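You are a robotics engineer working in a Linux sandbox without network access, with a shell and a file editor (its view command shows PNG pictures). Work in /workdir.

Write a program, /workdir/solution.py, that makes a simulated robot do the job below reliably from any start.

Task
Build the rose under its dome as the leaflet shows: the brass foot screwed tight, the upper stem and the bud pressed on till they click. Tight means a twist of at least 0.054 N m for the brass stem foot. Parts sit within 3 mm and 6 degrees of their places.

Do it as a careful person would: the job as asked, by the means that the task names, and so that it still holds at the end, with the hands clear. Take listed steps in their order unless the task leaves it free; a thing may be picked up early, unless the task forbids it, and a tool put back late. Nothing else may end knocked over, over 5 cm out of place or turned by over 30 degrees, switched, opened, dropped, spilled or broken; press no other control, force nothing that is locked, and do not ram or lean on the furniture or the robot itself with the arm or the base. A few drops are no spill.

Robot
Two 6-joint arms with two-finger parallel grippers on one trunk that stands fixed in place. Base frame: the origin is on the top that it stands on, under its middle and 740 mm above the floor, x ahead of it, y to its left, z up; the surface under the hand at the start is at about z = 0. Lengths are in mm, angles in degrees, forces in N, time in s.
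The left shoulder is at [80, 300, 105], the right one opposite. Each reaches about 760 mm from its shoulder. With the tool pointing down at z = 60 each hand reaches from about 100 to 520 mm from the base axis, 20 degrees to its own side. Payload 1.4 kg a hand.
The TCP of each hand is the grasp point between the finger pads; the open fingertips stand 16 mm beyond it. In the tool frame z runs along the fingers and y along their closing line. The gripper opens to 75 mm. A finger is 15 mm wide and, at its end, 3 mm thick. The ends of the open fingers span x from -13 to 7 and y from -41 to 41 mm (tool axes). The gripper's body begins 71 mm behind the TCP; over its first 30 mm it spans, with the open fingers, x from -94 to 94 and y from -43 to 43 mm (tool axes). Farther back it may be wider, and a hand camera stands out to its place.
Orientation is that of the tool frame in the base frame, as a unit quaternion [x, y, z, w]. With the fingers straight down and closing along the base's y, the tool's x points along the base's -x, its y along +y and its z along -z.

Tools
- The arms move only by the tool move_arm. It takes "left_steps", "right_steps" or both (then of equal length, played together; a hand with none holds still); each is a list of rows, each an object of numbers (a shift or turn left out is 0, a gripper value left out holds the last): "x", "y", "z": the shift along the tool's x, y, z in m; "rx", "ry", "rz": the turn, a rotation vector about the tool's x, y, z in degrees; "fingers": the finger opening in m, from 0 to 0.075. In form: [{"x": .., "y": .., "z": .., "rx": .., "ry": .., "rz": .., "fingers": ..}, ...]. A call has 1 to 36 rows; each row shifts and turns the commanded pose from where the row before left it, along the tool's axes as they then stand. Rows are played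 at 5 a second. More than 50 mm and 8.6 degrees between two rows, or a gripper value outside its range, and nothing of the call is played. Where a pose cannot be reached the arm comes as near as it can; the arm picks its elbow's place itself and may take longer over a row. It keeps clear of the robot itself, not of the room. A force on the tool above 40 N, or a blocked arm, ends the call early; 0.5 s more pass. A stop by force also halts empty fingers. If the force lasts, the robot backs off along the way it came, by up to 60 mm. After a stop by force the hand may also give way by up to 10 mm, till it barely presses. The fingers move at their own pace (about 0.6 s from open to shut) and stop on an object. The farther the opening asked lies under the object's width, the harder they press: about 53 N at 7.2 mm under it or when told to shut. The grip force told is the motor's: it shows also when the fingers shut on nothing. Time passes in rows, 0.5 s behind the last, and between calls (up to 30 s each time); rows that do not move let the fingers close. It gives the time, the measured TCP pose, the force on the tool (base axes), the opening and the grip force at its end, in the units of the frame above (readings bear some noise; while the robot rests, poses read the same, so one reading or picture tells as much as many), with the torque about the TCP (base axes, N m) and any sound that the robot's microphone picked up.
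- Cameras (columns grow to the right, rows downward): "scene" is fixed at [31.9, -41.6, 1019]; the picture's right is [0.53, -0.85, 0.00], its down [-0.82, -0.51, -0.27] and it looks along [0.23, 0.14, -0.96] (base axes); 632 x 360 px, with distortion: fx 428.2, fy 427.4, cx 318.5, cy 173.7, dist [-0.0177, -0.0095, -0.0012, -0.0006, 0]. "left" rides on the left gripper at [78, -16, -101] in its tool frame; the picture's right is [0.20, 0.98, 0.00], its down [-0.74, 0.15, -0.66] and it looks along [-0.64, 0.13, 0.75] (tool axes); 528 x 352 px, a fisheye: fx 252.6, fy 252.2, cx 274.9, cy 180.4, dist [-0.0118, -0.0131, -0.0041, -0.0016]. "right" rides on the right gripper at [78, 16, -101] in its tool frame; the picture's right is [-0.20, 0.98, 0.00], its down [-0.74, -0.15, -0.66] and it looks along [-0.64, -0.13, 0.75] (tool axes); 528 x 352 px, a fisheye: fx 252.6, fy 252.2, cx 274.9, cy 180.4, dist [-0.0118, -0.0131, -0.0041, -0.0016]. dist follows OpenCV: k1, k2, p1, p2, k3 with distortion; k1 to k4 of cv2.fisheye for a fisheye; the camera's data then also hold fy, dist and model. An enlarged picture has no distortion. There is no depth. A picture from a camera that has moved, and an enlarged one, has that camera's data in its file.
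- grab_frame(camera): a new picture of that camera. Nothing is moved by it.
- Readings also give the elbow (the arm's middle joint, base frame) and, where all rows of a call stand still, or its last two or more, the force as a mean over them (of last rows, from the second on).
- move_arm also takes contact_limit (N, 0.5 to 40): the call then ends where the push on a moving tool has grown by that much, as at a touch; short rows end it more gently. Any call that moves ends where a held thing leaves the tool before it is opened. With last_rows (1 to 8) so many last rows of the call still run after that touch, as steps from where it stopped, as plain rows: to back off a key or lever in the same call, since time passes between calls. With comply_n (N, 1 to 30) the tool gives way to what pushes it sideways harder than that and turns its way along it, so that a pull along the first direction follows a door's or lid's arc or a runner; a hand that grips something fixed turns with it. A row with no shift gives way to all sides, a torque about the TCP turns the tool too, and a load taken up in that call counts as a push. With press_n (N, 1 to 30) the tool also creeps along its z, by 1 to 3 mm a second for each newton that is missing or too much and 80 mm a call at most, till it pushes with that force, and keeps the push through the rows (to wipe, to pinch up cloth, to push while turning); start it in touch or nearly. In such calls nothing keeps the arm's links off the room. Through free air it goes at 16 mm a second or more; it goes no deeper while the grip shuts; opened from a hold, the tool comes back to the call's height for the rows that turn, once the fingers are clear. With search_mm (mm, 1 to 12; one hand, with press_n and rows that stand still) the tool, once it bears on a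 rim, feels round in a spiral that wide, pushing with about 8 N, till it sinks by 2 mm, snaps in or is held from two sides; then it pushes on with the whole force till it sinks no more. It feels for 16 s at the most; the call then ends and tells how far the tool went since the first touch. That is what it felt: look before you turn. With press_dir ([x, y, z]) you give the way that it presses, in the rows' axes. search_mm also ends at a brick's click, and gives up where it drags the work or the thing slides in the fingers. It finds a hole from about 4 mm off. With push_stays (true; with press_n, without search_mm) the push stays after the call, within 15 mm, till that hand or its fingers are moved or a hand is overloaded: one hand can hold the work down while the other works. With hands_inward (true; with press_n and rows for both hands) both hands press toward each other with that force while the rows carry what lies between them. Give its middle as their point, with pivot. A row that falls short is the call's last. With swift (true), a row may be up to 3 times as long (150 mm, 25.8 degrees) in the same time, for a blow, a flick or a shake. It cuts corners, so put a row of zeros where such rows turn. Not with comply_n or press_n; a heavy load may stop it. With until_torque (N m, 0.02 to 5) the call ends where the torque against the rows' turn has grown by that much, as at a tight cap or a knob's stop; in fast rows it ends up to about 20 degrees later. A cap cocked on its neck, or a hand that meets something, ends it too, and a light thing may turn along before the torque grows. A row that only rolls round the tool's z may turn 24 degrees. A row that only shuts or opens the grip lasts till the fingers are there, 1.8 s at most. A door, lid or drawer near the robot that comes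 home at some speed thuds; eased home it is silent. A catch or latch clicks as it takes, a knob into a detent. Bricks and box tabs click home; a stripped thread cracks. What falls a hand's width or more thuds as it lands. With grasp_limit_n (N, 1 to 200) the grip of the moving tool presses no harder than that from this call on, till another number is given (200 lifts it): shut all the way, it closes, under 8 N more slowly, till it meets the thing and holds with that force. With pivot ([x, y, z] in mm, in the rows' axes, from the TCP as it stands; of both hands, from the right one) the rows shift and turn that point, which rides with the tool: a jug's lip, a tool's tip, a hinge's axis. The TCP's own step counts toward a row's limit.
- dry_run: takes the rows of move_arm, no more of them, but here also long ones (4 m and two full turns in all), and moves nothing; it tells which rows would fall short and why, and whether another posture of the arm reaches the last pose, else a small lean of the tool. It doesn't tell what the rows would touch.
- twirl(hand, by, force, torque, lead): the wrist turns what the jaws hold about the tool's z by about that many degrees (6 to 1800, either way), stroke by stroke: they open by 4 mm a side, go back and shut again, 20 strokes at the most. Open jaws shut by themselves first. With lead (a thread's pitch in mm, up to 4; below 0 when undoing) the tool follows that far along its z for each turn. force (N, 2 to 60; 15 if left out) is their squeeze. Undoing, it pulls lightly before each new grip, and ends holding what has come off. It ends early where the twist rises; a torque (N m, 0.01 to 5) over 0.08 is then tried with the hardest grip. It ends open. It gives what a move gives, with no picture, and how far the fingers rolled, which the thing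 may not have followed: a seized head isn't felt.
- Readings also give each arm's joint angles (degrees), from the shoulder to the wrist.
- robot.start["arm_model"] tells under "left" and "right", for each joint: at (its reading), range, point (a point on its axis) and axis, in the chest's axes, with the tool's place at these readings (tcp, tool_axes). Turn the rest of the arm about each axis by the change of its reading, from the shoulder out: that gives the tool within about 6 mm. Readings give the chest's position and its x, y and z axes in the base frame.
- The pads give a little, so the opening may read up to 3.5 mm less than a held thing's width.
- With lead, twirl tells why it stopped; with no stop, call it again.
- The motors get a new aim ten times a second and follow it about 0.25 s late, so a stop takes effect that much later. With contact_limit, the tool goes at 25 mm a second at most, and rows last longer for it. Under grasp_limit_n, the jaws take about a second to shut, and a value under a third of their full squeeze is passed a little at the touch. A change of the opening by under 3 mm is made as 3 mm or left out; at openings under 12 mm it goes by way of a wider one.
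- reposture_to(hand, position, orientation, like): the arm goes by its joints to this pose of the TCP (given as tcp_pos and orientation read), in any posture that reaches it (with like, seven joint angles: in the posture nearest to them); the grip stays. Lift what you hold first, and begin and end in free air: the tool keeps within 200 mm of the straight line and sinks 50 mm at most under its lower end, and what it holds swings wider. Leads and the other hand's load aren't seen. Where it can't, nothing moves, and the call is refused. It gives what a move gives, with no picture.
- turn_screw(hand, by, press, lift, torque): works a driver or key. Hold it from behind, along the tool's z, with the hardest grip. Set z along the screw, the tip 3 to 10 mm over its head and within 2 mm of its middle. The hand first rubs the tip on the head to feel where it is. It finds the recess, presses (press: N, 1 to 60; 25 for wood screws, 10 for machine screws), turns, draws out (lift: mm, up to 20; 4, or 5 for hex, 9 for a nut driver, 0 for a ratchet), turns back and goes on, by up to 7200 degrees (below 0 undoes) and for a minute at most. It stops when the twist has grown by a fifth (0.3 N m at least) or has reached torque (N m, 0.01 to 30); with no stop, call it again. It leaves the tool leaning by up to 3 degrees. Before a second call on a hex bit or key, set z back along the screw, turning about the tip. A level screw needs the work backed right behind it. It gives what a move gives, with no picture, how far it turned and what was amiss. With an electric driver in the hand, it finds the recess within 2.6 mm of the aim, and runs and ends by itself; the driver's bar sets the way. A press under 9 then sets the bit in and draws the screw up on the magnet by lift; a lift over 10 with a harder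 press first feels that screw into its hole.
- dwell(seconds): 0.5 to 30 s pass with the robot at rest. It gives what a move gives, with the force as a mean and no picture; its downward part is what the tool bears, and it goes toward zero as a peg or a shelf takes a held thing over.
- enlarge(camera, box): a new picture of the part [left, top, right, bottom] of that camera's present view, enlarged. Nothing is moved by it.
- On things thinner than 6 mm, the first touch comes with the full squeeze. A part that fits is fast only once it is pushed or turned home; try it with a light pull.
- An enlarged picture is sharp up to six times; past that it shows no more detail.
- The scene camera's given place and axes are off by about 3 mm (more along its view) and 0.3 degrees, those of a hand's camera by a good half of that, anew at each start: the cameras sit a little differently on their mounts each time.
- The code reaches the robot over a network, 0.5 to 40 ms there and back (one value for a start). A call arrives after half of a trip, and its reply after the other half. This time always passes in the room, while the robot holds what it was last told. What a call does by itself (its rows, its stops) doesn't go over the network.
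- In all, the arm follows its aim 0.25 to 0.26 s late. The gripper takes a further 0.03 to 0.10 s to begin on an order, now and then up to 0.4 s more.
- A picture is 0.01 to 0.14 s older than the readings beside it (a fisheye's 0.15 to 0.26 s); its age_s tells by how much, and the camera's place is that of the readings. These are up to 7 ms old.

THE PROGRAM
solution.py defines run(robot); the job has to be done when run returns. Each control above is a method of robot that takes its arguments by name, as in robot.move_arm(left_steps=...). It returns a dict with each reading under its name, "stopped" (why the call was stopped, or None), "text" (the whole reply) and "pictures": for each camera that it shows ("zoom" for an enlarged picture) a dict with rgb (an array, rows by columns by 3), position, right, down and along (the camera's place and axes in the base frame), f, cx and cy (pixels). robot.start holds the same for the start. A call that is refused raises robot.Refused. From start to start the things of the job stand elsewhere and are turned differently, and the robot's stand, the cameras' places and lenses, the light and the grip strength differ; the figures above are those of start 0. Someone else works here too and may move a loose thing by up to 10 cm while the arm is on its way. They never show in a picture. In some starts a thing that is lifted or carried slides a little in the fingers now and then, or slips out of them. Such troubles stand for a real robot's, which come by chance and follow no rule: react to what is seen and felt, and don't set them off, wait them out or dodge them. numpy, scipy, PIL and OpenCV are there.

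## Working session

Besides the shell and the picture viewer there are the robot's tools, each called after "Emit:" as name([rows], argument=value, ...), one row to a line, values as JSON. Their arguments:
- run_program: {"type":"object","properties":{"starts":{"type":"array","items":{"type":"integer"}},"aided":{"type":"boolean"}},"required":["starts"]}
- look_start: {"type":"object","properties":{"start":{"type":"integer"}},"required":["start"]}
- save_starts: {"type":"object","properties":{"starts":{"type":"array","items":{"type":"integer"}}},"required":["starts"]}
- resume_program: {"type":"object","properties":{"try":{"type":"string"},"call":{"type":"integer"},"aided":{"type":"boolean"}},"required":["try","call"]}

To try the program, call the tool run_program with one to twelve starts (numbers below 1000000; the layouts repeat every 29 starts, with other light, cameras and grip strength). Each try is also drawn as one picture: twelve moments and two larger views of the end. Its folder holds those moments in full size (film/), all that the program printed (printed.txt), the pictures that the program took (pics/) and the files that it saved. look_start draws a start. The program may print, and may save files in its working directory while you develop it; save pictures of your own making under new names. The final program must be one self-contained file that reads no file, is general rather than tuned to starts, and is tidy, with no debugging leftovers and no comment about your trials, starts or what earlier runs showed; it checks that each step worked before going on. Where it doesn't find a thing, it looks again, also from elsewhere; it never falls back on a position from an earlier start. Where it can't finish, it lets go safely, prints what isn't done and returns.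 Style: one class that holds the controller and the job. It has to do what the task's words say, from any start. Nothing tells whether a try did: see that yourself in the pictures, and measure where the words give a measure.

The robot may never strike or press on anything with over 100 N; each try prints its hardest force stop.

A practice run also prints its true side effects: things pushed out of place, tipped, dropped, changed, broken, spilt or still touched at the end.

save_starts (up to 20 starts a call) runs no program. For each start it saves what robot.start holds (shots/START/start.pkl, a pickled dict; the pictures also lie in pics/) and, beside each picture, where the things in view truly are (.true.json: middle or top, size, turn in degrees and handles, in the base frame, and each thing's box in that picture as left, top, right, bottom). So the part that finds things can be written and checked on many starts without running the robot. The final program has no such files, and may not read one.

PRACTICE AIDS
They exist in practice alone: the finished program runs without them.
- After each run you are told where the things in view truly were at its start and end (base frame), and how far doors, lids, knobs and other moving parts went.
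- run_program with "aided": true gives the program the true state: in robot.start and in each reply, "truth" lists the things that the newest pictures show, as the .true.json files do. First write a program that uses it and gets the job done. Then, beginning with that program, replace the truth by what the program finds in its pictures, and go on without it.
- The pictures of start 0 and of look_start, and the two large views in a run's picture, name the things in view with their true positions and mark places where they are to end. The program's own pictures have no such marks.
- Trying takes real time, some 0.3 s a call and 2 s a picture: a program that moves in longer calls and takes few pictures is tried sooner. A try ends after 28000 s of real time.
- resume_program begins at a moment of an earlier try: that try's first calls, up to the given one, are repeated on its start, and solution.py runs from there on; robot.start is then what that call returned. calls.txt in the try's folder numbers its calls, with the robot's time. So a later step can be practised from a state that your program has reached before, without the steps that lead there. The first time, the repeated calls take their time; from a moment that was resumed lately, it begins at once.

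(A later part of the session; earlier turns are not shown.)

```bash
cd /workdir && wc -l src/*.py && ls runs | tail -20
```

```text
   267 src/a_geometry.py
   145 src/b_parts.py
   367 src/c_vision.py
   379 src/d_motion.py
   265 src/e_look.py
   165 src/f_find.py
   129 src/g_plan.py
   276 src/h_handle.py
   110 src/i_job.py
  2103 total
039_start42
039_start43
040_start38
041_start38
042_start38
043_start29
043_start33
043_start36
043_start41
044_start30
044_start31
044_start35
044_start42
045_start30
045_start32
045_start34
045_start37
045_start39
045_start40
045_start43
```

```bash
cd /workdir && cat src/a_geometry.py src/b_parts.py
```

```text
"""Builds the rose under its dome with two soft arms, guided by their hand cameras.

Lengths are in mm, angles in degrees, forces in N; poses are 4 x 4 matrices in the base frame.
The arms calibrate themselves on the plinth. Every part is modelled as a solid of revolution
whose outline is fitted to enlarged pictures, on the table and again in the hand.
"""
import re
from contextlib import suppress
from copy import copy
from itertools import product
from types import SimpleNamespace

import cv2
import numpy as np
from scipy.optimize import least_squares
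from scipy.spatial.transform import Rotation

HANDS = ('left', 'right')
SIDE = {'left': -1, 'right': 1}
OTHER = {'left': 'right', 'right': 'left'}
UP = np.array([0., 0., 1.])
DOWNWARD = np.diag([-1., 1., -1.])

# The arm: joint ranges, and how each joint gives way.
LOWER = np.array([-120, -50, 28, -88, 14, -118.])
UPPER = np.array([120, 118, 158, 88, 166, 118.])
FRICTION = np.array([0.6, 0.6, 1.05, 1.3, 1., 0.8])
SCATTER = np.array([0.1, 0.25, 0.25, 0.14, 0.1, 0.12])
BACKLASH = np.array([0.19, 0.06, 0.06, 0.11, 0.1, 0.])
STIFFNESS = np.array([80., 80., 80., 10., 10., 10.])
LEVERS = np.array([5.5, 6., 5.5, 4., 3., 1.6])
WRIST_TO_TCP = np.array([44., 0., 166.3])
TOOL_AT_ZERO = np.array([[0., 0., 1.], [0., 1., 0.], [-1., 0., 0.]])

# What the readings don't tell, as usual values and spreads: joint offsets, shift and turn of the camera,
# bending of shoulder, elbow and wrist under weight, shift and lean of the arm's base.
USUAL_ERRORS = np.r_[0.15, 0.3, np.zeros(10), 0.035, 0.04, 0.17, -0.3, 0, -0.4, 0, -0.77]
ERROR_SPREAD = np.r_[0.35, 0.25, 0.25, [2.5] * 3, [0.4] * 3, [0.2] * 3, 0.02, 0.05, 0.15, [1.] * 3, 0.18, 0.25]

# High postures from which a hand's camera overlooks the table.
HOME = np.array([0, -22, 80, 80, 90, -55.])
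LOOKOUTS = np.array([(15, -10, 85, 83, 115, -90), (60, -20, 90, 83, 115, -90), (45, -20, 90, 83, 90, 0),
                     (20, -10, 85, 83, 75, 90)], float)

# A finger, slice by slice from its tip: z, x of its back, x of its front, thickness.
FINGER = np.array([(16, -5, 7, 3), (4, -14, 7, 6), (-9, -24, 7, 10), (-20, -33, 7, 13), (-30, -42, 7, 17),
                   (-43, -58, 7, 22), (-51, -77, 7, 26), (-60, -94, 7, 29), (-75, -94, 7, 29)], float)


def unit(v):
    v = np.asarray(v, float)
    return v / (np.linalg.norm(v, axis=-1, keepdims=True) + 1e-12)


def norm(v):
    return np.linalg.norm(v, axis=-1)


def turn(axis, angle):
    """Rotation matrices about the x, y or z axis (0, 1, 2)."""
    a = np.radians(angle)
    i, j = (axis + 1) % 3, (axis + 2) % 3
    R = np.zeros(np.shape(a) + (3, 3))
    R[..., axis, axis] = 1
    R[..., i, i] = R[..., j, j] = np.cos(a)
    R[..., j, i] = np.sin(a)
    R[..., i, j] = -np.sin(a)
    return R


def rotation(vector):
    return Rotation.from_rotvec(vector, degrees=True).as_matrix()


def rotvec(R):
    return Rotation.from_matrix(R).as_rotvec(degrees=True)


def angle_between(a, b):
    return np.degrees(np.arccos(np.clip((unit(a) * unit(b)).sum(-1), -1, 1)))


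def tilt_of(T):
    return angle_between(T[..., :3, 2], UP)


def heading_of(v):
    return np.degrees(np.arctan2(v[..., 1], v[..., 0]))


def swing(a, b):
    """The smallest rotation that takes direction a to direction b."""
    return rotation(unit(np.cross(a, b)) * angle_between(a, b))


def pose(R=None, p=(0, 0, 0)):
    R, p = np.eye(3) if R is None else np.asarray(R), np.asarray(p, float)
    T = np.zeros(np.broadcast_shapes(R.shape[:-2], p.shape[:-1]) + (4, 4))
    T[..., :3, :3], T[..., :3, 3], T[..., 3, 3] = R, p, 1
    return T


def inverse(T):
    return np.linalg.inv(T)


def apply(T, points):
    return np.asarray(points, float) @ np.swapaxes(T[..., :3, :3], -1, -2) + (
        T[..., None, :3, 3] if np.ndim(points) > 1 else T[..., :3, 3])


def shifted(T, by):
    return pose(None, by) @ T


def backed(T, by):
    """Tool poses drawn back along their fingers."""
    return T @ pose(None, -by * UP)


def ring(radius, height=0., count=48):
    """Corners of a level circle; the last is the first again."""
    return radius * turn(2, np.linspace(0, 360, count + 1))[:, :, 0] + height * UP


def grid(*values):
    """All combinations of the values, one flat array for each."""
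    return [g.ravel() for g in np.meshgrid(*[np.asarray(v, float) for v in values], indexing='ij')]


def arm_base(hand):
    return np.array([60., -300. * SIDE[hand], 105.])


def chain(hand, q):
    """Tool pose for joint angles q, with shoulder, elbow, forearm end, wrist and wrist motor."""
    q, side = np.moveaxis(np.asarray(q, float), -1, 0), SIDE[hand]
    R = turn(2, side * q[0])
    shoulder = arm_base(hand) + R @ [20., 0, 0]
    R = R @ turn(1, q[1])
    elbow = shoulder + R @ [0, 0, 264.]
    R = R @ turn(1, q[2] - 90)
    forearm = elbow + R @ [245., 0, 60]
    R = R @ turn(1, q[3])
    wrist = forearm + R @ [74.1, 0, 0]
    motor = wrist + R @ [0, 0, 62.]
    R = R @ turn(2, -side * (q[4] - 90)) @ turn(0, side * q[5]) @ TOOL_AT_ZERO
    return pose(R, wrist + R @ WRIST_TO_TCP), (shoulder, elbow, forearm, wrist, motor)


def forward(hand, q):
    return chain(hand, q)[0]


def solve_joints(hand, T):
    """Joint angles for tool poses; NaN where the arm is too short."""
    side, R = SIDE[hand], T[..., :3, :3]
    w = T[..., :3, 3] - R @ WRIST_TO_TCP - arm_base(hand)
    heading = heading_of(w)
    M = turn(2, -heading) @ R @ TOOL_AT_ZERO.T
    yaw = np.degrees(np.arcsin(np.clip(M[..., 1, 0], -1, 1)))
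    pitch = np.arctan2(-M[..., 2, 0], M[..., 0, 0])
    pitch = np.where(pitch < -2.1, pitch + 2 * np.pi, pitch)
    roll = np.degrees(np.arctan2(-M[..., 1, 2], M[..., 1, 1]))
    u = np.hypot(w[..., 0], w[..., 1]) - 20 - 74.1 * np.cos(pitch)
    v = w[..., 2] + 74.1 * np.sin(pitch)
    length = np.hypot(245, 60)
    c = (u * u + v * v - 264 ** 2 - length ** 2) / (2 * 264 * length)
    bend = np.arccos(np.where(abs(c) < 0.98, c, np.nan))
    lift = np.degrees(np.arctan2(u, v) - np.arctan2(length * np.sin(bend), 264 + length * c))
    elbow = np.degrees(bend + np.arctan2(60, 245))
    wrist = np.degrees(pitch) - (lift + elbow - 90)
    return np.stack([side * heading, lift, elbow, wrist, 90 - side * yaw, side * roll], -1)


def jacobian(hand, q):
    """Shift (mm) and turn (degrees) of the tool for one degree of each joint."""
    T, U = forward(hand, q), forward(hand, q + 0.01 * np.eye(6))
    return np.c_[U[:, :3, 3] - T[:3, 3], rotvec(U[:, :3, :3] @ T[:3, :3].T)].T / 0.01


def weight_torques(hand, q):
    """Roughly what the arm's own weight puts on shoulder, elbow and wrist (N m)."""
    T, (shoulder, elbow, forearm, wrist, _) = chain(hand, q)
    out = unit((shoulder - arm_base(hand)))
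    masses = [(1.4, (shoulder + elbow) / 2), (1., (elbow + forearm) / 2), (1.4, wrist + 35 * T[..., :3, 2])]
    return np.stack([sum(m * ((p - joint) * out).sum(-1) for m, p in masses[k:]) * 0.00981
                     for k, joint in enumerate((shoulder, elbow, forearm))], -1)


def lag_terms(hand, q, directions):
    """What a joint's lag behind its command depends on: its direction, and the weight it bears."""
    load = weight_torques(hand, q) @ np.eye(6)[1:4]
    return np.stack([directions, directions * abs(load), load, np.ones(6)], -1)


def yielding(hand, q, force, point):
    """How far the commands must lead the joints for a point of the tool to push with a force."""
    J = jacobian(hand, q)
    lever = forward(hand, q)[:3, :3] @ point
    torques = np.degrees(J[:3].T @ force) / 1000 + J[3:].T @ np.cross(lever, force) / 1000
    return np.degrees(torques / STIFFNESS)


def finger_points(opening):
    """Points on both fingers in the tool frame: [finger, slice, point, xyz]."""
    z, back, front, thick = FINGER.T
    xs = [(front, 0), (front, 1), ((front + back) / 2, 0), ((front + back) / 2, 1), (back, 0), (back, 0.7)]
    return np.array([np.stack([np.c_[x, s * (opening / 2 + k * thick), z] for x, k in xs], 1) for s in (-1, 1)])


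def hand_spheres(hand, opening):
    """Centres and radii of points and spheres that cover the hand, in the tool frame."""
    fingers = finger_points(opening).reshape(-1, 3)
    body = [(x, y, -82, 14) for x in (-82, -44, -6) for y in (-36, 0, 36)]
    body += [(-44, 0, -115, 32), (-44, 0, -145, 32), (15, 0, -118, 9), (40, 8 * SIDE[hand], -116, 9),
             (62, 12 * SIDE[hand], -114, 9), (86, 17 * SIDE[hand], -110, 21)]
    spheres = np.r_[np.c_[fingers, np.zeros(len(fingers))], body]
    return spheres[:, :3], spheres[:, 3]


def arm_spheres(hand, q, opening):
    """Centres and radii of spheres that cover the hand and the arm, and how many are the hand's."""
    T, (shoulder, elbow, forearm, wrist, motor) = chain(hand, q)
    local, radii = hand_spheres(hand, opening)
    links = [(wrist, 36), (motor, 40), (forearm, 42)]
    links += [(forearm + (elbow - forearm) * t, 45) for t in (0.2, 0.4, 0.6, 0.8, 1)]
    links += [(elbow + (shoulder - elbow) * t, 42) for t in (0.2, 0.4, 0.6, 0.8, 1)]
    centres = np.concatenate([apply(T, local), np.stack([p for p, _ in links], -2)], -2)
    return centres, np.r_[radii, [r for _, r in links]], len(local)


def sphere_gap(a, a_radii, b, b_radii):
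    """The least gap between two sets of spheres."""
    squares = (a * a).sum(-1)[..., None] - 2 * a @ np.swapaxes(b, -1, -2) + (b * b).sum(-1)[..., None, :]
    return (np.sqrt(np.maximum(squares, 0)) - a_radii[:, None] - b_radii).min((-1, -2))


def box_distance(points, T, half):
    d = abs((points - T[:3, 3]) @ T[:3, :3]) - half
    return norm(np.maximum(d, 0)) + np.minimum(d.max(-1), 0)


def cylinder_distance(points, T, radius, bottom, top):
    v = points - T[:3, 3]
    height = v @ T[:3, 2]
    out = np.sqrt(np.maximum((v * v).sum(-1) - height ** 2, 0)) - radius
    up = np.maximum(bottom - height, height - top)
    return np.hypot(np.maximum(out, 0), np.maximum(up, 0)) + np.minimum(np.maximum(out, up), 0)


def between(A, B, fractions):
    """Poses on the straight line from A to B."""
    t = np.asarray(fractions, float)[:, None]
    return pose(rotation(t * rotvec(B[:3, :3] @ A[:3, :3].T)) @ A[:3, :3], A[:3, 3] + t * (B[:3, 3] - A[:3, 3]))


def subdivide(corners, step):
    """Joint angles along a polygon, at most step degrees apart."""
    pieces = [np.linspace(a, b, 2 + int(abs(b - a).max() / step))[1:] for a, b in zip(corners, corners[1:])]
    return np.concatenate([corners[:1]] + pieces)


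def eased(count):
    """Fractions of a way that begins and ends gently."""
    t = np.arange(1, count + 1) / count
    return t - np.sin(2 * np.pi * t) / 7


AREA = ((60., 590.), (-520., 600.))
CELL = 2.
BOARD_TOP = 9.
BOARD_HALF = np.array([135., 310., BOARD_TOP])
BOARD_PEGS = np.array([(60, 235), (40, 136), (-60, -226)], float)
LEAFLET_HALF = np.array([40., 220., 160.])
GREEN, RED, BRASS = 1, 2, 3
ABOVE_DOME = 200.
ABOVE_PARTS = 60.
STANDOFF = 32.
LIFT = 42.
AMPLE = 14.
NIP = 0.11
SPINS = np.arange(0, 360, 10.)


def solid(profile, regular=999, wires=(), vague=0.01, **details):
    """A solid of revolution: (radius, height) from the middle of its foot to its top, and further edges.

    Above the height called regular its outline is too ragged to be fitted; vague is the doubt in its size (%)."""
    profile = np.array(profile, float)
    return SimpleNamespace(profile=profile, radius=profile[:, 0].max(), middle=profile[:, 1].max() / 2,
                           regular=regular, wires=wires, vague=vague, **details)


def painted(profile, paints, **details):
    """A solid with convex patches of colour: paints gives each colour from a height on."""
    shape = solid(profile, **details)
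    bands = [(a, b) for a, b in zip(shape.profile, shape.profile[1:]) if b[1] > a[1]]
    patches = [np.r_[ring(*a, 12), ring(*b, 12)] for a, b in bands] + [np.resize(w, (26, 3)) for w in shape.wires]
    shape.patches = np.array(patches)
    shape.paints = [[colour for start, colour in paints if start <= p[:, 2].min()][-1] for p in patches]
    return shape


def hold(height, depth, width, opening, force, release=None):
    """A way to grip: height on the part, depth along the fingers, width there, opening before, force, and after."""
    return SimpleNamespace(height=height, depth=depth, width=width, opening=opening, force=force,
                           release=release or opening)


SOCKET = [(0, 8), (2.8, 8), (2.8, 1.9), (4.7, 0), (7, 0), (7, 10.5)]
BLADE_EDGE = np.array([(8.2, 4.2, 5.3), (11.6, 7.6, 7.5), (15.5, 10.5, 9.5), (20.3, 12.3, 11.3), (25.2, 12.3, 12.1),
                       (30, 10.9, 12.4), (33.9, 8.4, 12.6), (37.3, 5, 12.2), (40.3, 0, 11)])
BLADE = np.r_[BLADE_EDGE, BLADE_EDGE[-2::-1] * [1, -1, 1]]

# hull: cylinders (radius, bottom, top) round the part. seat: its height on the plinth. entry: how far above its
# seat it meets what it goes on. stop: how far above its seat it is lowered. rests: the tilts at which it may lie.
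# grip and tilts: how it is held for mounting. below and above: how it is passed from hand to hand.
PARTS = {
    'plinth': solid([
        (0, 0.5), (61.2, 0.5), (62.65, 2), (62.65, 9.8), (62.15, 11.4), (60.85, 12.9), (58.9, 14), (56.3, 14.7),
        (53.4, 15), (47.75, 15), (47.75, 19.9), (45.15, 23.1), (7.35, 23.1), (7.35, 35), (6.4, 36), (2.8, 36),
        (2.8, 43.4), (1.8, 45), (0, 45)], title='plinth', hull=[(63, 0, 15), (48, 15, 23), (8, 23, 45)], seat=0),
    'moss': painted(
        [(8.4, 0), (27.5, 0), (29, 4), (27.6, 9), (21.4, 11.8), (8.4, 12), (8.4, 0)], [(0, GREEN)],
        title='moss ring', hull=[(29, 0, 12)], seat=23.1, entry=22, stop=0.8, weight=0.1, rests=(0, 180),
        grip=hold(6, 13, 56, 72, 6), tilts=(0, 6, 12), below=hold(6, 13, 56, 72, 6), above=hold(6, 13, 56, 72, 6)),
    'foot': painted([
        (0, 8), (3.2, 8), (3.2, 2), (4.6, 0), (9.7, 0), (9.7, 15.5), (8.9, 15.5), (6, 19.1), (3.5, 19.1), (3.5, 33.1),
        (6.1, 35.1), (6.1, 36.2), (3.3, 36.2), (3.3, 46.7), (2.2, 46.7), (2.2, 53.2), (1, 56.1), (0, 56.1)],
        [(0, BRASS), (19, GREEN)], title='brass foot', hull=[(10, 0, 19), (6, 19, 37), (3.5, 37, 56)], seat=36,
        entry=9, stop=4.8, weight=0.3, rests=(0, 98), grip=hold(9, 12.3, 18, 32, 25), tilts=(0, 6, 12),
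        below=hold(7.5, 12.3, 18, 32, 20), above=hold(42.5, 12, 6, 22, 25)),
    'leaf': painted(
        [(3.7, 0), (7.4, 0), (7.4, 9.4), (6.9, 10.1), (3.7, 10.1), (3.7, 0)], [(0, GREEN)], title='leaf trio',
        wires=[BLADE @ turn(2, a) for a in (0, 120, 240)], hull=[(7.5, 0, 10), (41, 4, 13)], seat=72.2, entry=20,
        stop=5, weight=0.05, rests=(0, 25, 180), grip=hold(8.5, 13.5, 13.6, 21, 15, 19), tilts=(0, 6, 12),
        below=hold(1.5, 14, 13.6, 21, 15), above=hold(8.5, 13.5, 13.6, 21, 15, 19)),
    'stem': painted(SOCKET + [
        (6.4, 11.1), (3.6, 11.1), (3.6, 15.1), (8.5, 19.1), (8.5, 28.3), (3.4, 28.3), (3.4, 34.8), (2.3, 34.8),
        (2.3, 41.1), (1.3, 43.6), (0, 43.6)], [(0, GREEN)], title='upper stem', hull=[(8.5, 0, 28), (3.5, 28, 44)],
        seat=82.7, entry=9.5, stop=2, weight=0.05, rests=(0, 86, 112), grip=hold(23.5, 12.3, 16, 32, 30),
        tilts=(6, 0, 12, 18, 24), below=hold(4.5, 12.3, 13, 28, 20), above=hold(24.5, 12.3, 16, 32, 20)),
    'cup': painted([
        (3.8, 0), (9, 0), (13, 1.3), (16.8, 3), (19.5, 4.8), (22, 7), (24.6, 9.8), (26.9, 13), (28.8, 16.4),
        (33.5, 27), (26, 27), (22, 17.1), (7, 2.9), (7, 5.8), (3.8, 5.8), (3.8, 0)], [(0, RED)], regular=17, vague=3,
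        title='petal cup', hull=[(18, 0, 6), (29, 6, 26)], seat=110.5, entry=16, stop=0.8, weight=0.1,
        rests=(0, 30, 180), grip=hold(25, 6, 58, 75, 6), tilts=(0, 6, 12, 18),
        below=hold(20, 12, 58, 75, 6), above=hold(25, 6, 58, 75, 6)),
    'bud': painted(
        SOCKET + [(12.6, 13), (16, 17), (18.1, 22), (19.25, 28), (18.3, 34.8), (12.8, 41), (0, 41)],
        [(0, GREEN), (10, RED)], regular=30, vague=1.5, title='bud', hull=[(7, 0, 11), (19, 11, 41)], seat=117.5, entry=9,
        stop=2, weight=0.15, rests=(0, 64, 180), grip=hold(29.5, 12, 36.5, 50, 30), tilts=(18, 12, 24, 30, 36),
        below=hold(4.5, 12.3, 13, 28, 25), above=hold(29.5, 12, 36.5, 50, 20)),
    'dome': solid([
        (49.5, 0), (51.8, 0), (51.8, 4.8), (51.4, 4.8), (51.4, 114), (49.7, 124.4), (44.6, 133.9), (36.4, 142.1),
        (25.7, 148.4), (15.9, 151.8), (10.9, 152.9), (5.9, 157), (5.9, 162), (12, 166), (12, 176), (6.5, 180.4),
        (0, 181)], title='dome', hull=[(53, 0, 134), (38, 134, 154), (12, 154, 181)], seat=15, entry=156, stop=1.2,
        weight=1., grip=hold(171, 6, 22.5, 44, 200), tilts=(45, 37, 53, 61, 69), below=None),
}
LOOSE = ('moss', 'foot', 'leaf', 'stem', 'cup', 'bud')
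ORDER = (*LOOSE, 'dome')
CLICKING = ('stem', 'bud')
# How far above its seat a part may be seen once it has been let go there.
SEATED = {'moss': 4, 'foot': 7, 'leaf': 4.5, 'cup': 2.8, 'dome': 2.8}

# The outer and the back edge of a finger that is wide open.
FINGER_EDGES = ([(6.07, 53.18, -31.45), (5.9, 45.13, -11.86), (5.56, 40.7, 14), (5.68, 40, 15.85), (5.69, 38.7, 15.85)],
                [(-19.72, 37.68, -0.34), (-44.52, 39.36, -27.66)])
FINGERS = SimpleNamespace(profile=None, middle=0, vague=0.01,
                          wires=[np.array(edge) * [1, side, 1] for edge in FINGER_EDGES for side in (1, -1)])


def leaflet_pose(edge):
    """The pose of a box behind the leaflet's face, from the pose of its lower edge."""
    return edge @ pose(turn(1, 26.8)) @ pose(None, [LEAFLET_HALF[0], 0, LEAFLET_HALF[2] - 15])


def grasp_pose(grip, tilt, spin):
    """The tool in a part's frame; a positive tilt lowers the camera beside the part."""
    R = turn(2, spin) @ turn(1, -np.asarray(tilt, float)) @ DOWNWARD
    return pose(R, grip.height * UP - R @ [1, 0, grip.depth])


def hull_points(name, gap=30.):
    """Points on a part's hull."""
    return np.concatenate([ring(radius, h, 8)[1:] for radius, bottom, top in PARTS[name].hull
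                           for h in np.linspace(bottom, top, 2 + int((top - bottom) / gap))])


def assembly(names):
    """The plinth with these parts on it, as one solid."""
    pieces = [PARTS[name].profile + [0, PARTS[name].seat] for name in ['plinth', *names]]
    a, b = np.concatenate([p[:-1] for p in pieces]), np.concatenate([p[1:] for p in pieces])
    levels = np.unique(a[:, 1].round(3))
    heights = (levels[:, None] + [-1e-3, 1e-3]).ravel()
    t = (heights[:, None] - a[:, 1]) / (b[:, 1] - a[:, 1] + 1e-9)
    radii = np.where((t >= 0) & (t <= 1), a[:, 0] + t * (b[:, 0] - a[:, 0]), 0).max(1)
    outer = np.c_[radii, np.repeat(levels, 2)].astype(np.float32)
    return solid(cv2.approxPolyDP(outer, 0.08, False)[:, 0])


def rest_poses(name, place):
    """Poses in which a part may lie with its middle over a place on the floor."""
    shape, poses = PARTS[name], []
    for tilt in shape.rests:
        yaw, spin = grid(np.arange(0, 360, 20 + 40 * bool(shape.wires)) if tilt % 180 else [0],
                         np.arange(0, 120, 20) if shape.wires else [0])
        R = turn(2, yaw) @ turn(1, tilt) @ turn(2, spin)
        lowest = (R[0] @ shape.patches.reshape(-1, 3).T)[2].min()
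        poses += list(pose(R, place - R[..., 2] * shape.middle * [1, 1, 0] - lowest * UP))
    return poses
```

```bash
cd /workdir && cat src/c_vision.py
```

```text
def contour(profile, eye, step):
    """Edges of a solid of revolution that show from the eye: points, tangents, normals, is-silhouette."""
    profile = np.asarray(profile, float)
    d = np.diff(profile, axis=0)
    normal = unit(np.c_[d[:, 1], -d[:, 0]])
    distance, heading, rows = np.hypot(eye[0], eye[1]) + 1e-9, np.arctan2(eye[1], eye[0]), []
    for i, ((r, h), (nr, nz)) in enumerate(zip(profile, normal)):
        grazing = (r - nz * (eye[2] - h) / nr) / distance if abs(nr) > 1e-6 else 2
        if abs(grazing) < 1:
            n = max(1, round(norm(d[i]) / step))
            side = profile[i] + np.outer((np.arange(n) + 0.5) / n, d[i])
            for a in (np.arccos(grazing), -np.arccos(grazing)):
                rows.append(np.c_[side, np.tile([a, -nz, nr, 0, nr, nz, 1], (n, 1))])
        if i and r > 0:
            n = max(8, int(2 * np.pi * r / step))
            a = (np.arange(n) + 0.5) * 2 * np.pi / n
            before, after = [m[0] * (distance * np.cos(a) - r) + m[1] * (eye[2] - h) > 0 for m in normal[i - 1:i + 1]]
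            rim = (before != after) & (d[i - 1, 0] * d[i, 1] > d[i - 1, 1] * d[i, 0])
            crease = before & after & (normal[i - 1] @ normal[i] < 0.9)
            mean = unit(normal[i - 1] + normal[i])
            rows.append(np.c_[np.tile([r, h], (n, 1)), a, np.tile([0, 0, 1, *mean], (n, 1)), rim][rim | crease])
    r, h, a, tr, tz, ta, nr, nz, rim = np.concatenate(rows).T
    c, s = np.cos(a + heading), np.sin(a + heading)
    points = np.c_[r * c, r * s, h]
    seen = ~hidden(profile, points, eye)
    tangents, normals = np.c_[tr * c - ta * s, tr * s + ta * c, tz], np.c_[nr * c, nr * s, nz]
    return points[seen], tangents[seen], normals[seen], rim[seen] > 0


def strung(corners, step):
    """Edges along a polygon, in the same form."""
    corners = np.asarray(corners, float)
    ends = np.r_[0, np.cumsum(norm(np.diff(corners, axis=0)))]
    count = 1 + int(ends[-1] / step)
    at = (np.arange(count) + 0.5) * ends[-1] / count
    k = np.searchsorted(ends, at) - 1
    tangents = unit(corners[k + 1] - corners[k])
    return corners[k] + (at - ends[k])[:, None] * tangents, tangents, np.cross(tangents, UP), np.ones(count, bool)


def hidden(profile, points, eye):
    """Which points the solid of revolution hides from the eye."""
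    profile = np.asarray(profile, float)
    span = max(np.ptp(profile[:, 1]), 2 * profile[:, 0].max())
    along = points[:, None] + unit(eye - points)[:, None] * (span * np.linspace(0.08, 1, 40) ** 2)[:, None]
    r, h = np.hypot(along[..., 0], along[..., 1]), along[..., 2]
    inside = np.zeros(r.shape, bool)
    for (r0, h0), (r1, h1) in zip(profile, profile[1:]):
        if h0 != h1:
            t = (h - h0) / (h1 - h0)
            inside ^= (t >= 0) & (t < 1) & (r < r0 + t * (r1 - r0) - 0.05 * np.sign(h1 - h0))
    return inside.any(1)


def project(view, points):
    """Pixels of points of the base frame, in a pinhole or a fisheye picture."""
    X = (points - view.pose[:3, 3]) @ view.pose[:3, :3]
    if view.dist is None:
        scale = 1 / np.maximum(X[..., 2], 1)
    else:
        r = np.hypot(X[..., 0], X[..., 1]) + 1e-9
        a = np.arctan2(r, X[..., 2])
        scale = a * np.polyval([*view.dist[::-1], 1], np.minimum(a, 1.4) ** 2) / r
    return view.centre + view.f * X[..., :2] * scale[..., None]


def sample(image, pixels, outside=0):
    pixels = np.clip(pixels, -9999, 9999).astype(np.float32)
    return cv2.remap(image, pixels[..., 0], pixels[..., 1], cv2.INTER_LINEAR, borderValue=outside)


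def visible(view, pixels):
    return sample(view.free, pixels[None])[0] > 0.99 if len(pixels) else np.zeros(0, bool)


def cover(view, points, rim=2):
    """Marks what the hull of the points hides in the picture."""
    ahead = (points - view.pose[:3, 3]) @ view.pose[:3, 2] > 5
    if ahead.sum() > 2:
        hull = cv2.convexHull(np.clip(project(view, points[ahead]), -9999, 9999).astype(np.int32))
        cv2.fillConvexPoly(view.free, hull, 0)
        cv2.polylines(view.free, [hull], True, 0, 2 * rim + 1)


def mask_fingers(view, tool, opening, within=np.inf):
    for finger in apply(tool, finger_points(opening)):
        for k in range(len(finger) - 1):
            if norm(finger[k] - view.pose[:3, 3]).min() < within:
                cover(view, finger[k:k + 2].reshape(-1, 3), 2 + int(view.f / 120))


def mask_part(view, name, T):
    for radius, bottom, top in PARTS[name].hull:
        cover(view, apply(T, np.r_[ring(radius + 1, bottom, 16), ring(radius + 1, top, 16)]))


def outline(view, shape, T, spacing):
    """The edges of a shape at pose T: points, their pixels, outward directions there, is-silhouette."""
    eye = apply(inverse(T), view.pose[:3, 3])
    step = spacing * norm(eye - [0, 0, shape.middle]) / view.f
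    edges = [strung(corners, step) for corners in shape.wires]
    if shape.profile is not None:
        round_edges = contour(shape.profile, eye, step)
        edges.append([a[round_edges[0][:, 2] <= shape.regular] for a in round_edges])
    points, tangents, normals, rim = map(np.concatenate, zip(*edges))
    points, tangents, normals = apply(T, points), tangents @ T[:3, :3].T, normals @ T[:3, :3].T
    pixels = project(view, points)
    across = unit(project(view, points + 0.05 * tangents) - pixels)[:, ::-1] * [1, -1]
    across *= np.where(((project(view, points + 0.05 * normals) - pixels) * across).sum(1) < 0, -1, 1)[:, None]
    return points, pixels, across, rim


def edge_maps(image, free, blur=1.5):
    """How clearly each pixel lies on an edge, for eight directions."""
    gx, gy = cv2.Sobel(image, cv2.CV_32F, 1, 0) / 8, cv2.Sobel(image, cv2.CV_32F, 0, 1) / 8
    xx, xy, yy = [(a * b).sum(2) for a, b in ((gx, gx), (gx, gy), (gy, gy))]
    maps = []
    for a in np.arange(8) * np.pi / 8:
        c, s = np.cos(a), np.sin(a)
        share = (c * c * xx + 2 * c * s * xy + s * s * yy) / (xx + yy + 0.01)
        maps.append(cv2.GaussianBlur((share ** 4).astype(np.float32), (0, 0), blur))
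    maps = np.array(maps)
    return (maps - maps.mean()) * (free > 0.99)


def edge_votes(maps, pixels, across, reach):
    """Mean edge strength under an outline for every second shift within reach."""
    direction = np.round(np.arctan2(across[:, 1], across[:, 0]) * 8 / np.pi).astype(int) % 8
    votes = np.zeros((reach + 1, reach + 1), np.float32)
    for (u, v), k in zip(np.round(pixels).astype(int) - reach, direction):
        i, j = max(0, (1 - v) // 2), max(0, (1 - u) // 2)
        if i <= reach and j <= reach:
            patch = maps[k, v + 2 * i:v + 2 * reach + 1:2, u + 2 * j:u + 2 * reach + 1:2]
            votes[i:i + patch.shape[0], j:j + patch.shape[1]] += patch
    return votes / max(len(pixels), 1)


def search(view, shape, guesses, reach, keep):
    """Shifts each guessed pose across the picture; gives the poses that lie best on edges."""
    if view.edges is None:
        view.edges = edge_maps(view.image, view.free)
    found = []
    for T in guesses:
        depth = (apply(T, [0, 0, shape.middle]) - view.pose[:3, 3]) @ view.pose[:3, 2]
        span = int(np.clip(reach * view.f / depth, 2, 160))
        _, pixels, across, _ = outline(view, shape, T, 5)
        votes = edge_votes(view.edges, pixels, across, span)
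        v, u = np.nonzero(votes == cv2.dilate(votes, np.ones((5, 5))))
        for k in np.argsort(-votes[v, u])[:keep]:
            by = np.array([2 * u[k] - span, 2 * v[k] - span]) * depth / view.f
            found.append((votes[v[k], u[k]], shifted(T, view.pose[:3, :2] @ by)))
    return [T for _, T in sorted(found, key=lambda item: -item[0])[:keep]]


def edges_near(image, pixels, across, reach):
    """Offsets and strengths of the edges met on a short line across each outline point."""
    steps = np.arange(-reach - 1, reach + 1.01, 0.5)
    lines = pixels[:, None] + steps[:, None] * across[:, None]
    aside = (across[:, ::-1] * [-1, 1])[:, None]
    values = sum(sample(image, lines + k * aside) for k in (-1.5, 0, 1.5)) / 3
    slope = norm(values[:, 2:] - values[:, :-2])
    a, b, c = slope[:, :-2], slope[:, 1:-1], slope[:, 2:]
    offsets = steps[2:-2] + np.clip(0.25 * (a - c) / np.minimum(a - 2 * b + c, -1e-9), -0.5, 0.5)
    return offsets, np.where((b >= a) & (b > c), b * b / (b * b + 0.25 ** 2), 0)


def refine(views, shape, T, prior, spread, widths=(5, 3, 2, 1.2, 0.8, 0.8)):
    """Pulls the outline onto the edges of the pictures, held by a prior pose and its covariance.

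    Gives the pose, the share of the outline that found an edge, and the share that is in view."""
    centre, firmness = np.array([0, 0, shape.middle]), np.eye(7) / shape.vague ** 2
    firmness[:6, :6] = inverse(spread)
    for width in widths:
        middle, parts = apply(T, centre), []
        for view in views:
            points, pixels, across, _ = outline(view, shape, T, 3)
            seen = visible(view, pixels)
            if seen.sum() >= 12:
                points, pixels, across = points[seen], pixels[seen], across[seen]
                slope = np.stack([((project(view, points + 0.01 * e) - pixels) * across).sum(1) / 0.01
                                  for e in np.eye(3)], 1)
                arms = points - middle
                parts.append((np.c_[slope, np.radians(np.cross(arms, slope)), (arms * slope).sum(1) / 100],
                              *edges_near(view.image, pixels, across, int(2.5 * width + 2))))
        if not parts:
            return SimpleNamespace(pose=T, quality=0, shown=0)
        J, offsets, strengths = map(np.concatenate, zip(*parts))
        pull = firmness @ np.r_[apply(prior, centre) - middle, rotvec(prior[:3, :3] @ T[:3, :3].T), 0]
        x = np.zeros(7)
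        for _ in range(5):
            match = strengths * np.exp(-0.5 * ((offsets - (J @ x)[:, None]) / width) ** 2)
            total = match.sum(1)
            weight = total / (total + 0.15) * np.minimum(total, 1) / (1.5 * max(width, 1)) ** 2
            H = J.T @ (J * weight[:, None]) + firmness
            x = np.linalg.solve(H, J.T @ (weight * (match * offsets).sum(1) / (total + 1e-9)) + pull)
        R = rotation(x[3:6]) @ T[:3, :3]
        T = pose(R, middle + x[:3] - R @ centre)
    return SimpleNamespace(pose=T, quality=match.max(1).mean(), shown=seen.mean())


def covariance(across, along, tilt, spin=1., R=np.eye(3)):
    """Spread of a pose: shifts across and along the z of the frame R, turns off and about it."""
    A = np.kron(np.eye(2), R) * [across, across, along, tilt, tilt, spin]
    return A @ A.T


def locate(view, shape, guesses, spread, reach, prior=None, keep=3):
    """The best fit of a shape within reach of the guessed poses."""
    fits = [refine([view], shape, T, T if prior is None else prior, spread)
            for T in search(view, shape, guesses, reach, keep)]
    return max(fits, key=lambda fit: fit.quality)


def colours(image, free=1.):
    """How surely each pixel is green, red and brass."""
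    level = np.log(image ** 2 + 6)
    a, b = level[..., 1] - level[..., 0], level[..., 1] - level[..., 2]

    def above(value, softness):
        return np.clip(0.5 + value / softness, 0, 1)

    return np.array([above(a + 0.02, 0.1) * above(a + b - 0.48, 0.3), above(-a - 0.75, 0.3) * above(0.35 - b, 0.2),
                     above(-a - 0.06, 0.1) * above(b + 0.6 * a - 0.48, 0.2)]) * (free > 0.99)


def silhouette(view, shape, T):
    """The colours that a part at pose T would show, in a picture a quarter the size."""
    drawn, points = np.zeros(view.free[2::4, 2::4].shape, np.uint8), apply(T, shape.patches)
    pixels = np.clip(4 * project(view, points) - 8, -99999, 99999).astype(np.int32)
    for k in np.argsort(-norm(points.mean(1) - view.pose[:3, 3])):
        cv2.fillConvexPoly(drawn, cv2.convexHull(pixels[k]), shape.paints[k], shift=4)
    return drawn


def read_colours(view, known):
    """Notes the picture's colours, a quarter the size; -1 where it is masked or shows one of the known parts."""
    sure = colours(view.image[2::4, 2::4])
    view.paints = np.where(view.free[2::4, 2::4] > 0.99, (sure.argmax(0) + 1) * (sure.max(0) > 0.5), -1)
    for name, T in known.items():
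        if name in LOOSE:
            drawn = cv2.dilate(silhouette(view, PARTS[name], T), np.ones((7, 7)))
            view.paints[(drawn > 0) & (drawn == view.paints)] = -1


def likeness(views, shape, T):
    """How well a part's silhouette matches the colours in and round it, and the shift that would centre it."""
    scores, A, b = [], 0.02 * np.eye(3), np.zeros(3)
    for view in views:
        ray = apply(T, [0, 0, shape.middle]) - view.pose[:3, 3]
        scale = max(ray @ view.pose[:3, 2], 20) / view.f * 4
        drawn = silhouette(view, shape, T)
        near = cv2.dilate(drawn, np.ones((1 + 2 * int(8 / scale),) * 2)) > 0
        mine, seen = drawn * (view.paints >= 0), view.paints * (near & (view.paints > 0))
        counts = np.bincount((4 * mine + seen).ravel(), minlength=16).reshape(4, 4)
        same, either = np.diag(counts)[1:], (counts.sum(0) + counts.sum(1) - np.diag(counts))[1:]
        scores.append((same / (either + 12)) @ either ** 0.7 / ((either ** 0.7).sum() + 1e-9))
        if mine.any() and seen.any():
            shift = view.pose[:3, 1::-1] @ (np.argwhere(seen).mean(0) - np.argwhere(mine).mean(0)) * scale
            across = np.eye(3) - np.outer(unit(ray), unit(ray))
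            A, b = A + across, b + across @ shift
    return np.mean(scores), np.linalg.solve(A, b)


def centred(views, shape, T):
    """Draws a silhouette onto the colours near it; gives the likeness and the pose."""
    for _ in range(3):
        T = shifted(T, likeness(views, shape, T)[1])
    return likeness(views, shape, T)[0], T


def nestled(views, shape, T, reach=1.):
    """Shifts and turns a silhouette step by step as long as its likeness grows."""
    best, centre = likeness(views, shape, T)[0], pose(None, [0, 0, shape.middle])
    for size in reach * np.array([1, 1, 0.5, 0.5, 0.25, 0.25]):
        for step in np.r_[np.eye(6), -np.eye(6)] * [3, 3, 3, 12, 12, 12] * size:
            moved = shifted(T @ centre @ pose(rotation(step[3:])) @ inverse(centre), step[:3])
            score = likeness(views, shape, moved)[0]
            if score > best + 0.002:
                best, T = score, moved
    return best, T


def judged(views, name, fit):
    """A fit with its likeness and a score of both edges and colours."""
    fit.name, fit.likeness = name, likeness(views, PARTS[name], fit.pose)[0]
    fit.score = fit.likeness + 0.7 * fit.quality
    return fit


def fit_part(view, name, T, prior, spread, reach):
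    """The best fit of a part near the pose T, or None if the picture doesn't show it there."""
    shape = PARTS[name]
    if name not in LOOSE:
        fit = locate(view, shape, [T], spread, reach, prior)
        return fit if fit.quality > 0.4 else None
    guesses = search(view, shape, [T], reach, 2) + [centred([view], shape, T)[1]]
    fits = [judged([view], name, refine([view], shape, guess, prior, spread)) for guess in guesses]
    if max(fit.quality for fit in fits) < 0.45:
        guess = nestled([view], shape, guesses[-1], 0.6)[1]
        fits.append(judged([view], name, refine([view], shape, guess, guess, spread)))
    fit = max(fits, key=lambda fit: fit.score)
    return fit if fit.quality > 0.5 or (fit.score > 0.73 and fit.quality > 0.22) else None


def identify(views, names, place):
    """The fit of whichever of these parts lies at a place, in whatever pose."""
    rough = [(*centred(views, PARTS[name], T), name) for name in names for T in rest_poses(name, place)]
    rough.sort(key=lambda item: -item[0])
    level = [item for item in rough[3:] if item[2] == rough[0][2] and tilt_of(item[1]) < 1]
    fits = []
    for _, T, name in rough[:3] + level[:1]:
        shape = PARTS[name]
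        for guess in (T, nestled(views, shape, T)[1], *search(views[0], shape, [T], 5, 1)):
            fit = refine(views, shape, guess, guess, covariance(3, 3, 4, 5), (8, 5, 3, 2, 1.5, 1.2))
            fits.append(judged(views, name, fit))
    return max(fits, key=lambda fit: fit.score + 0.04 * (tilt_of(fit.pose) < 8))


def map_points(height):
    x, y = np.meshgrid(np.arange(*AREA[0], CELL), np.arange(*AREA[1], CELL))
    return np.dstack([x, y, np.full(x.shape, height)])


def top_view(view, height):
    """The picture as a map of the level plane at that height (rows along y, columns along x), and its free part."""
    pixels = project(view, map_points(height))
    return sample(view.image, pixels), cv2.erode(sample(view.free, pixels), np.ones((3, 3)))


def fused(views, height, paint):
    """The mean of the maps that paint makes of the pictures' top views; near and steep views count most."""
    total, seen = 0, 0.01
    for view in views:
        image, free = top_view(view, height)
        ray = view.pose[:3, 3] - map_points(height)
        weight = (free > 0.99) * (300 * np.maximum(ray[..., 2], 0) / norm(ray) ** 2) ** 2
        total, seen = total + paint(image, free) * weight, seen + weight
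    return (total / seen).astype(np.float32)


def map_peaks(score, count, gap):
    """Places (x, y) and heights of the highest peaks of a map, at least gap apart."""
    score, places = score.astype(np.float32), []
    for _ in range(count):
        v, u = np.unravel_index(score.argmax(), score.shape)
        places.append((np.array([AREA[0][0] + CELL * u, AREA[1][0] + CELL * v]), score[v, u]))
        cv2.circle(score, (int(u), int(v)), int(gap / CELL), -1e9, -1)
    return places


def outline_votes(maps, corners):
    """Mean edge strength under a flat polygon, for each cell of the map as its origin."""
    points, tangents = strung(corners, 7)[:2]
    steps = np.round(points[:, :2] / CELL).astype(int)
    pad, (rows, columns) = abs(steps).max(), maps.shape[1:]
    padded = np.pad(maps, ((0, 0), (pad, pad), (pad, pad)))
    return sum(padded[round(a / 22.5) % 8, v:v + rows, u:u + columns]
               for (u, v), a in zip(steps + pad, heading_of(tangents) + 90)) / len(steps)


def best_placing(maps, corners, yaws, allowed=1):
    """The level pose at which a polygon lies best on the edges of a map, and how well."""
    found = [(*map_peaks(outline_votes(maps, corners @ turn(2, yaw).T) * allowed, 1, 0)[0], yaw) for yaw in yaws]
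    place, strength, yaw = max(found, key=lambda item: item[1])
    return pose(turn(2, yaw), [*place, 0]), strength
```

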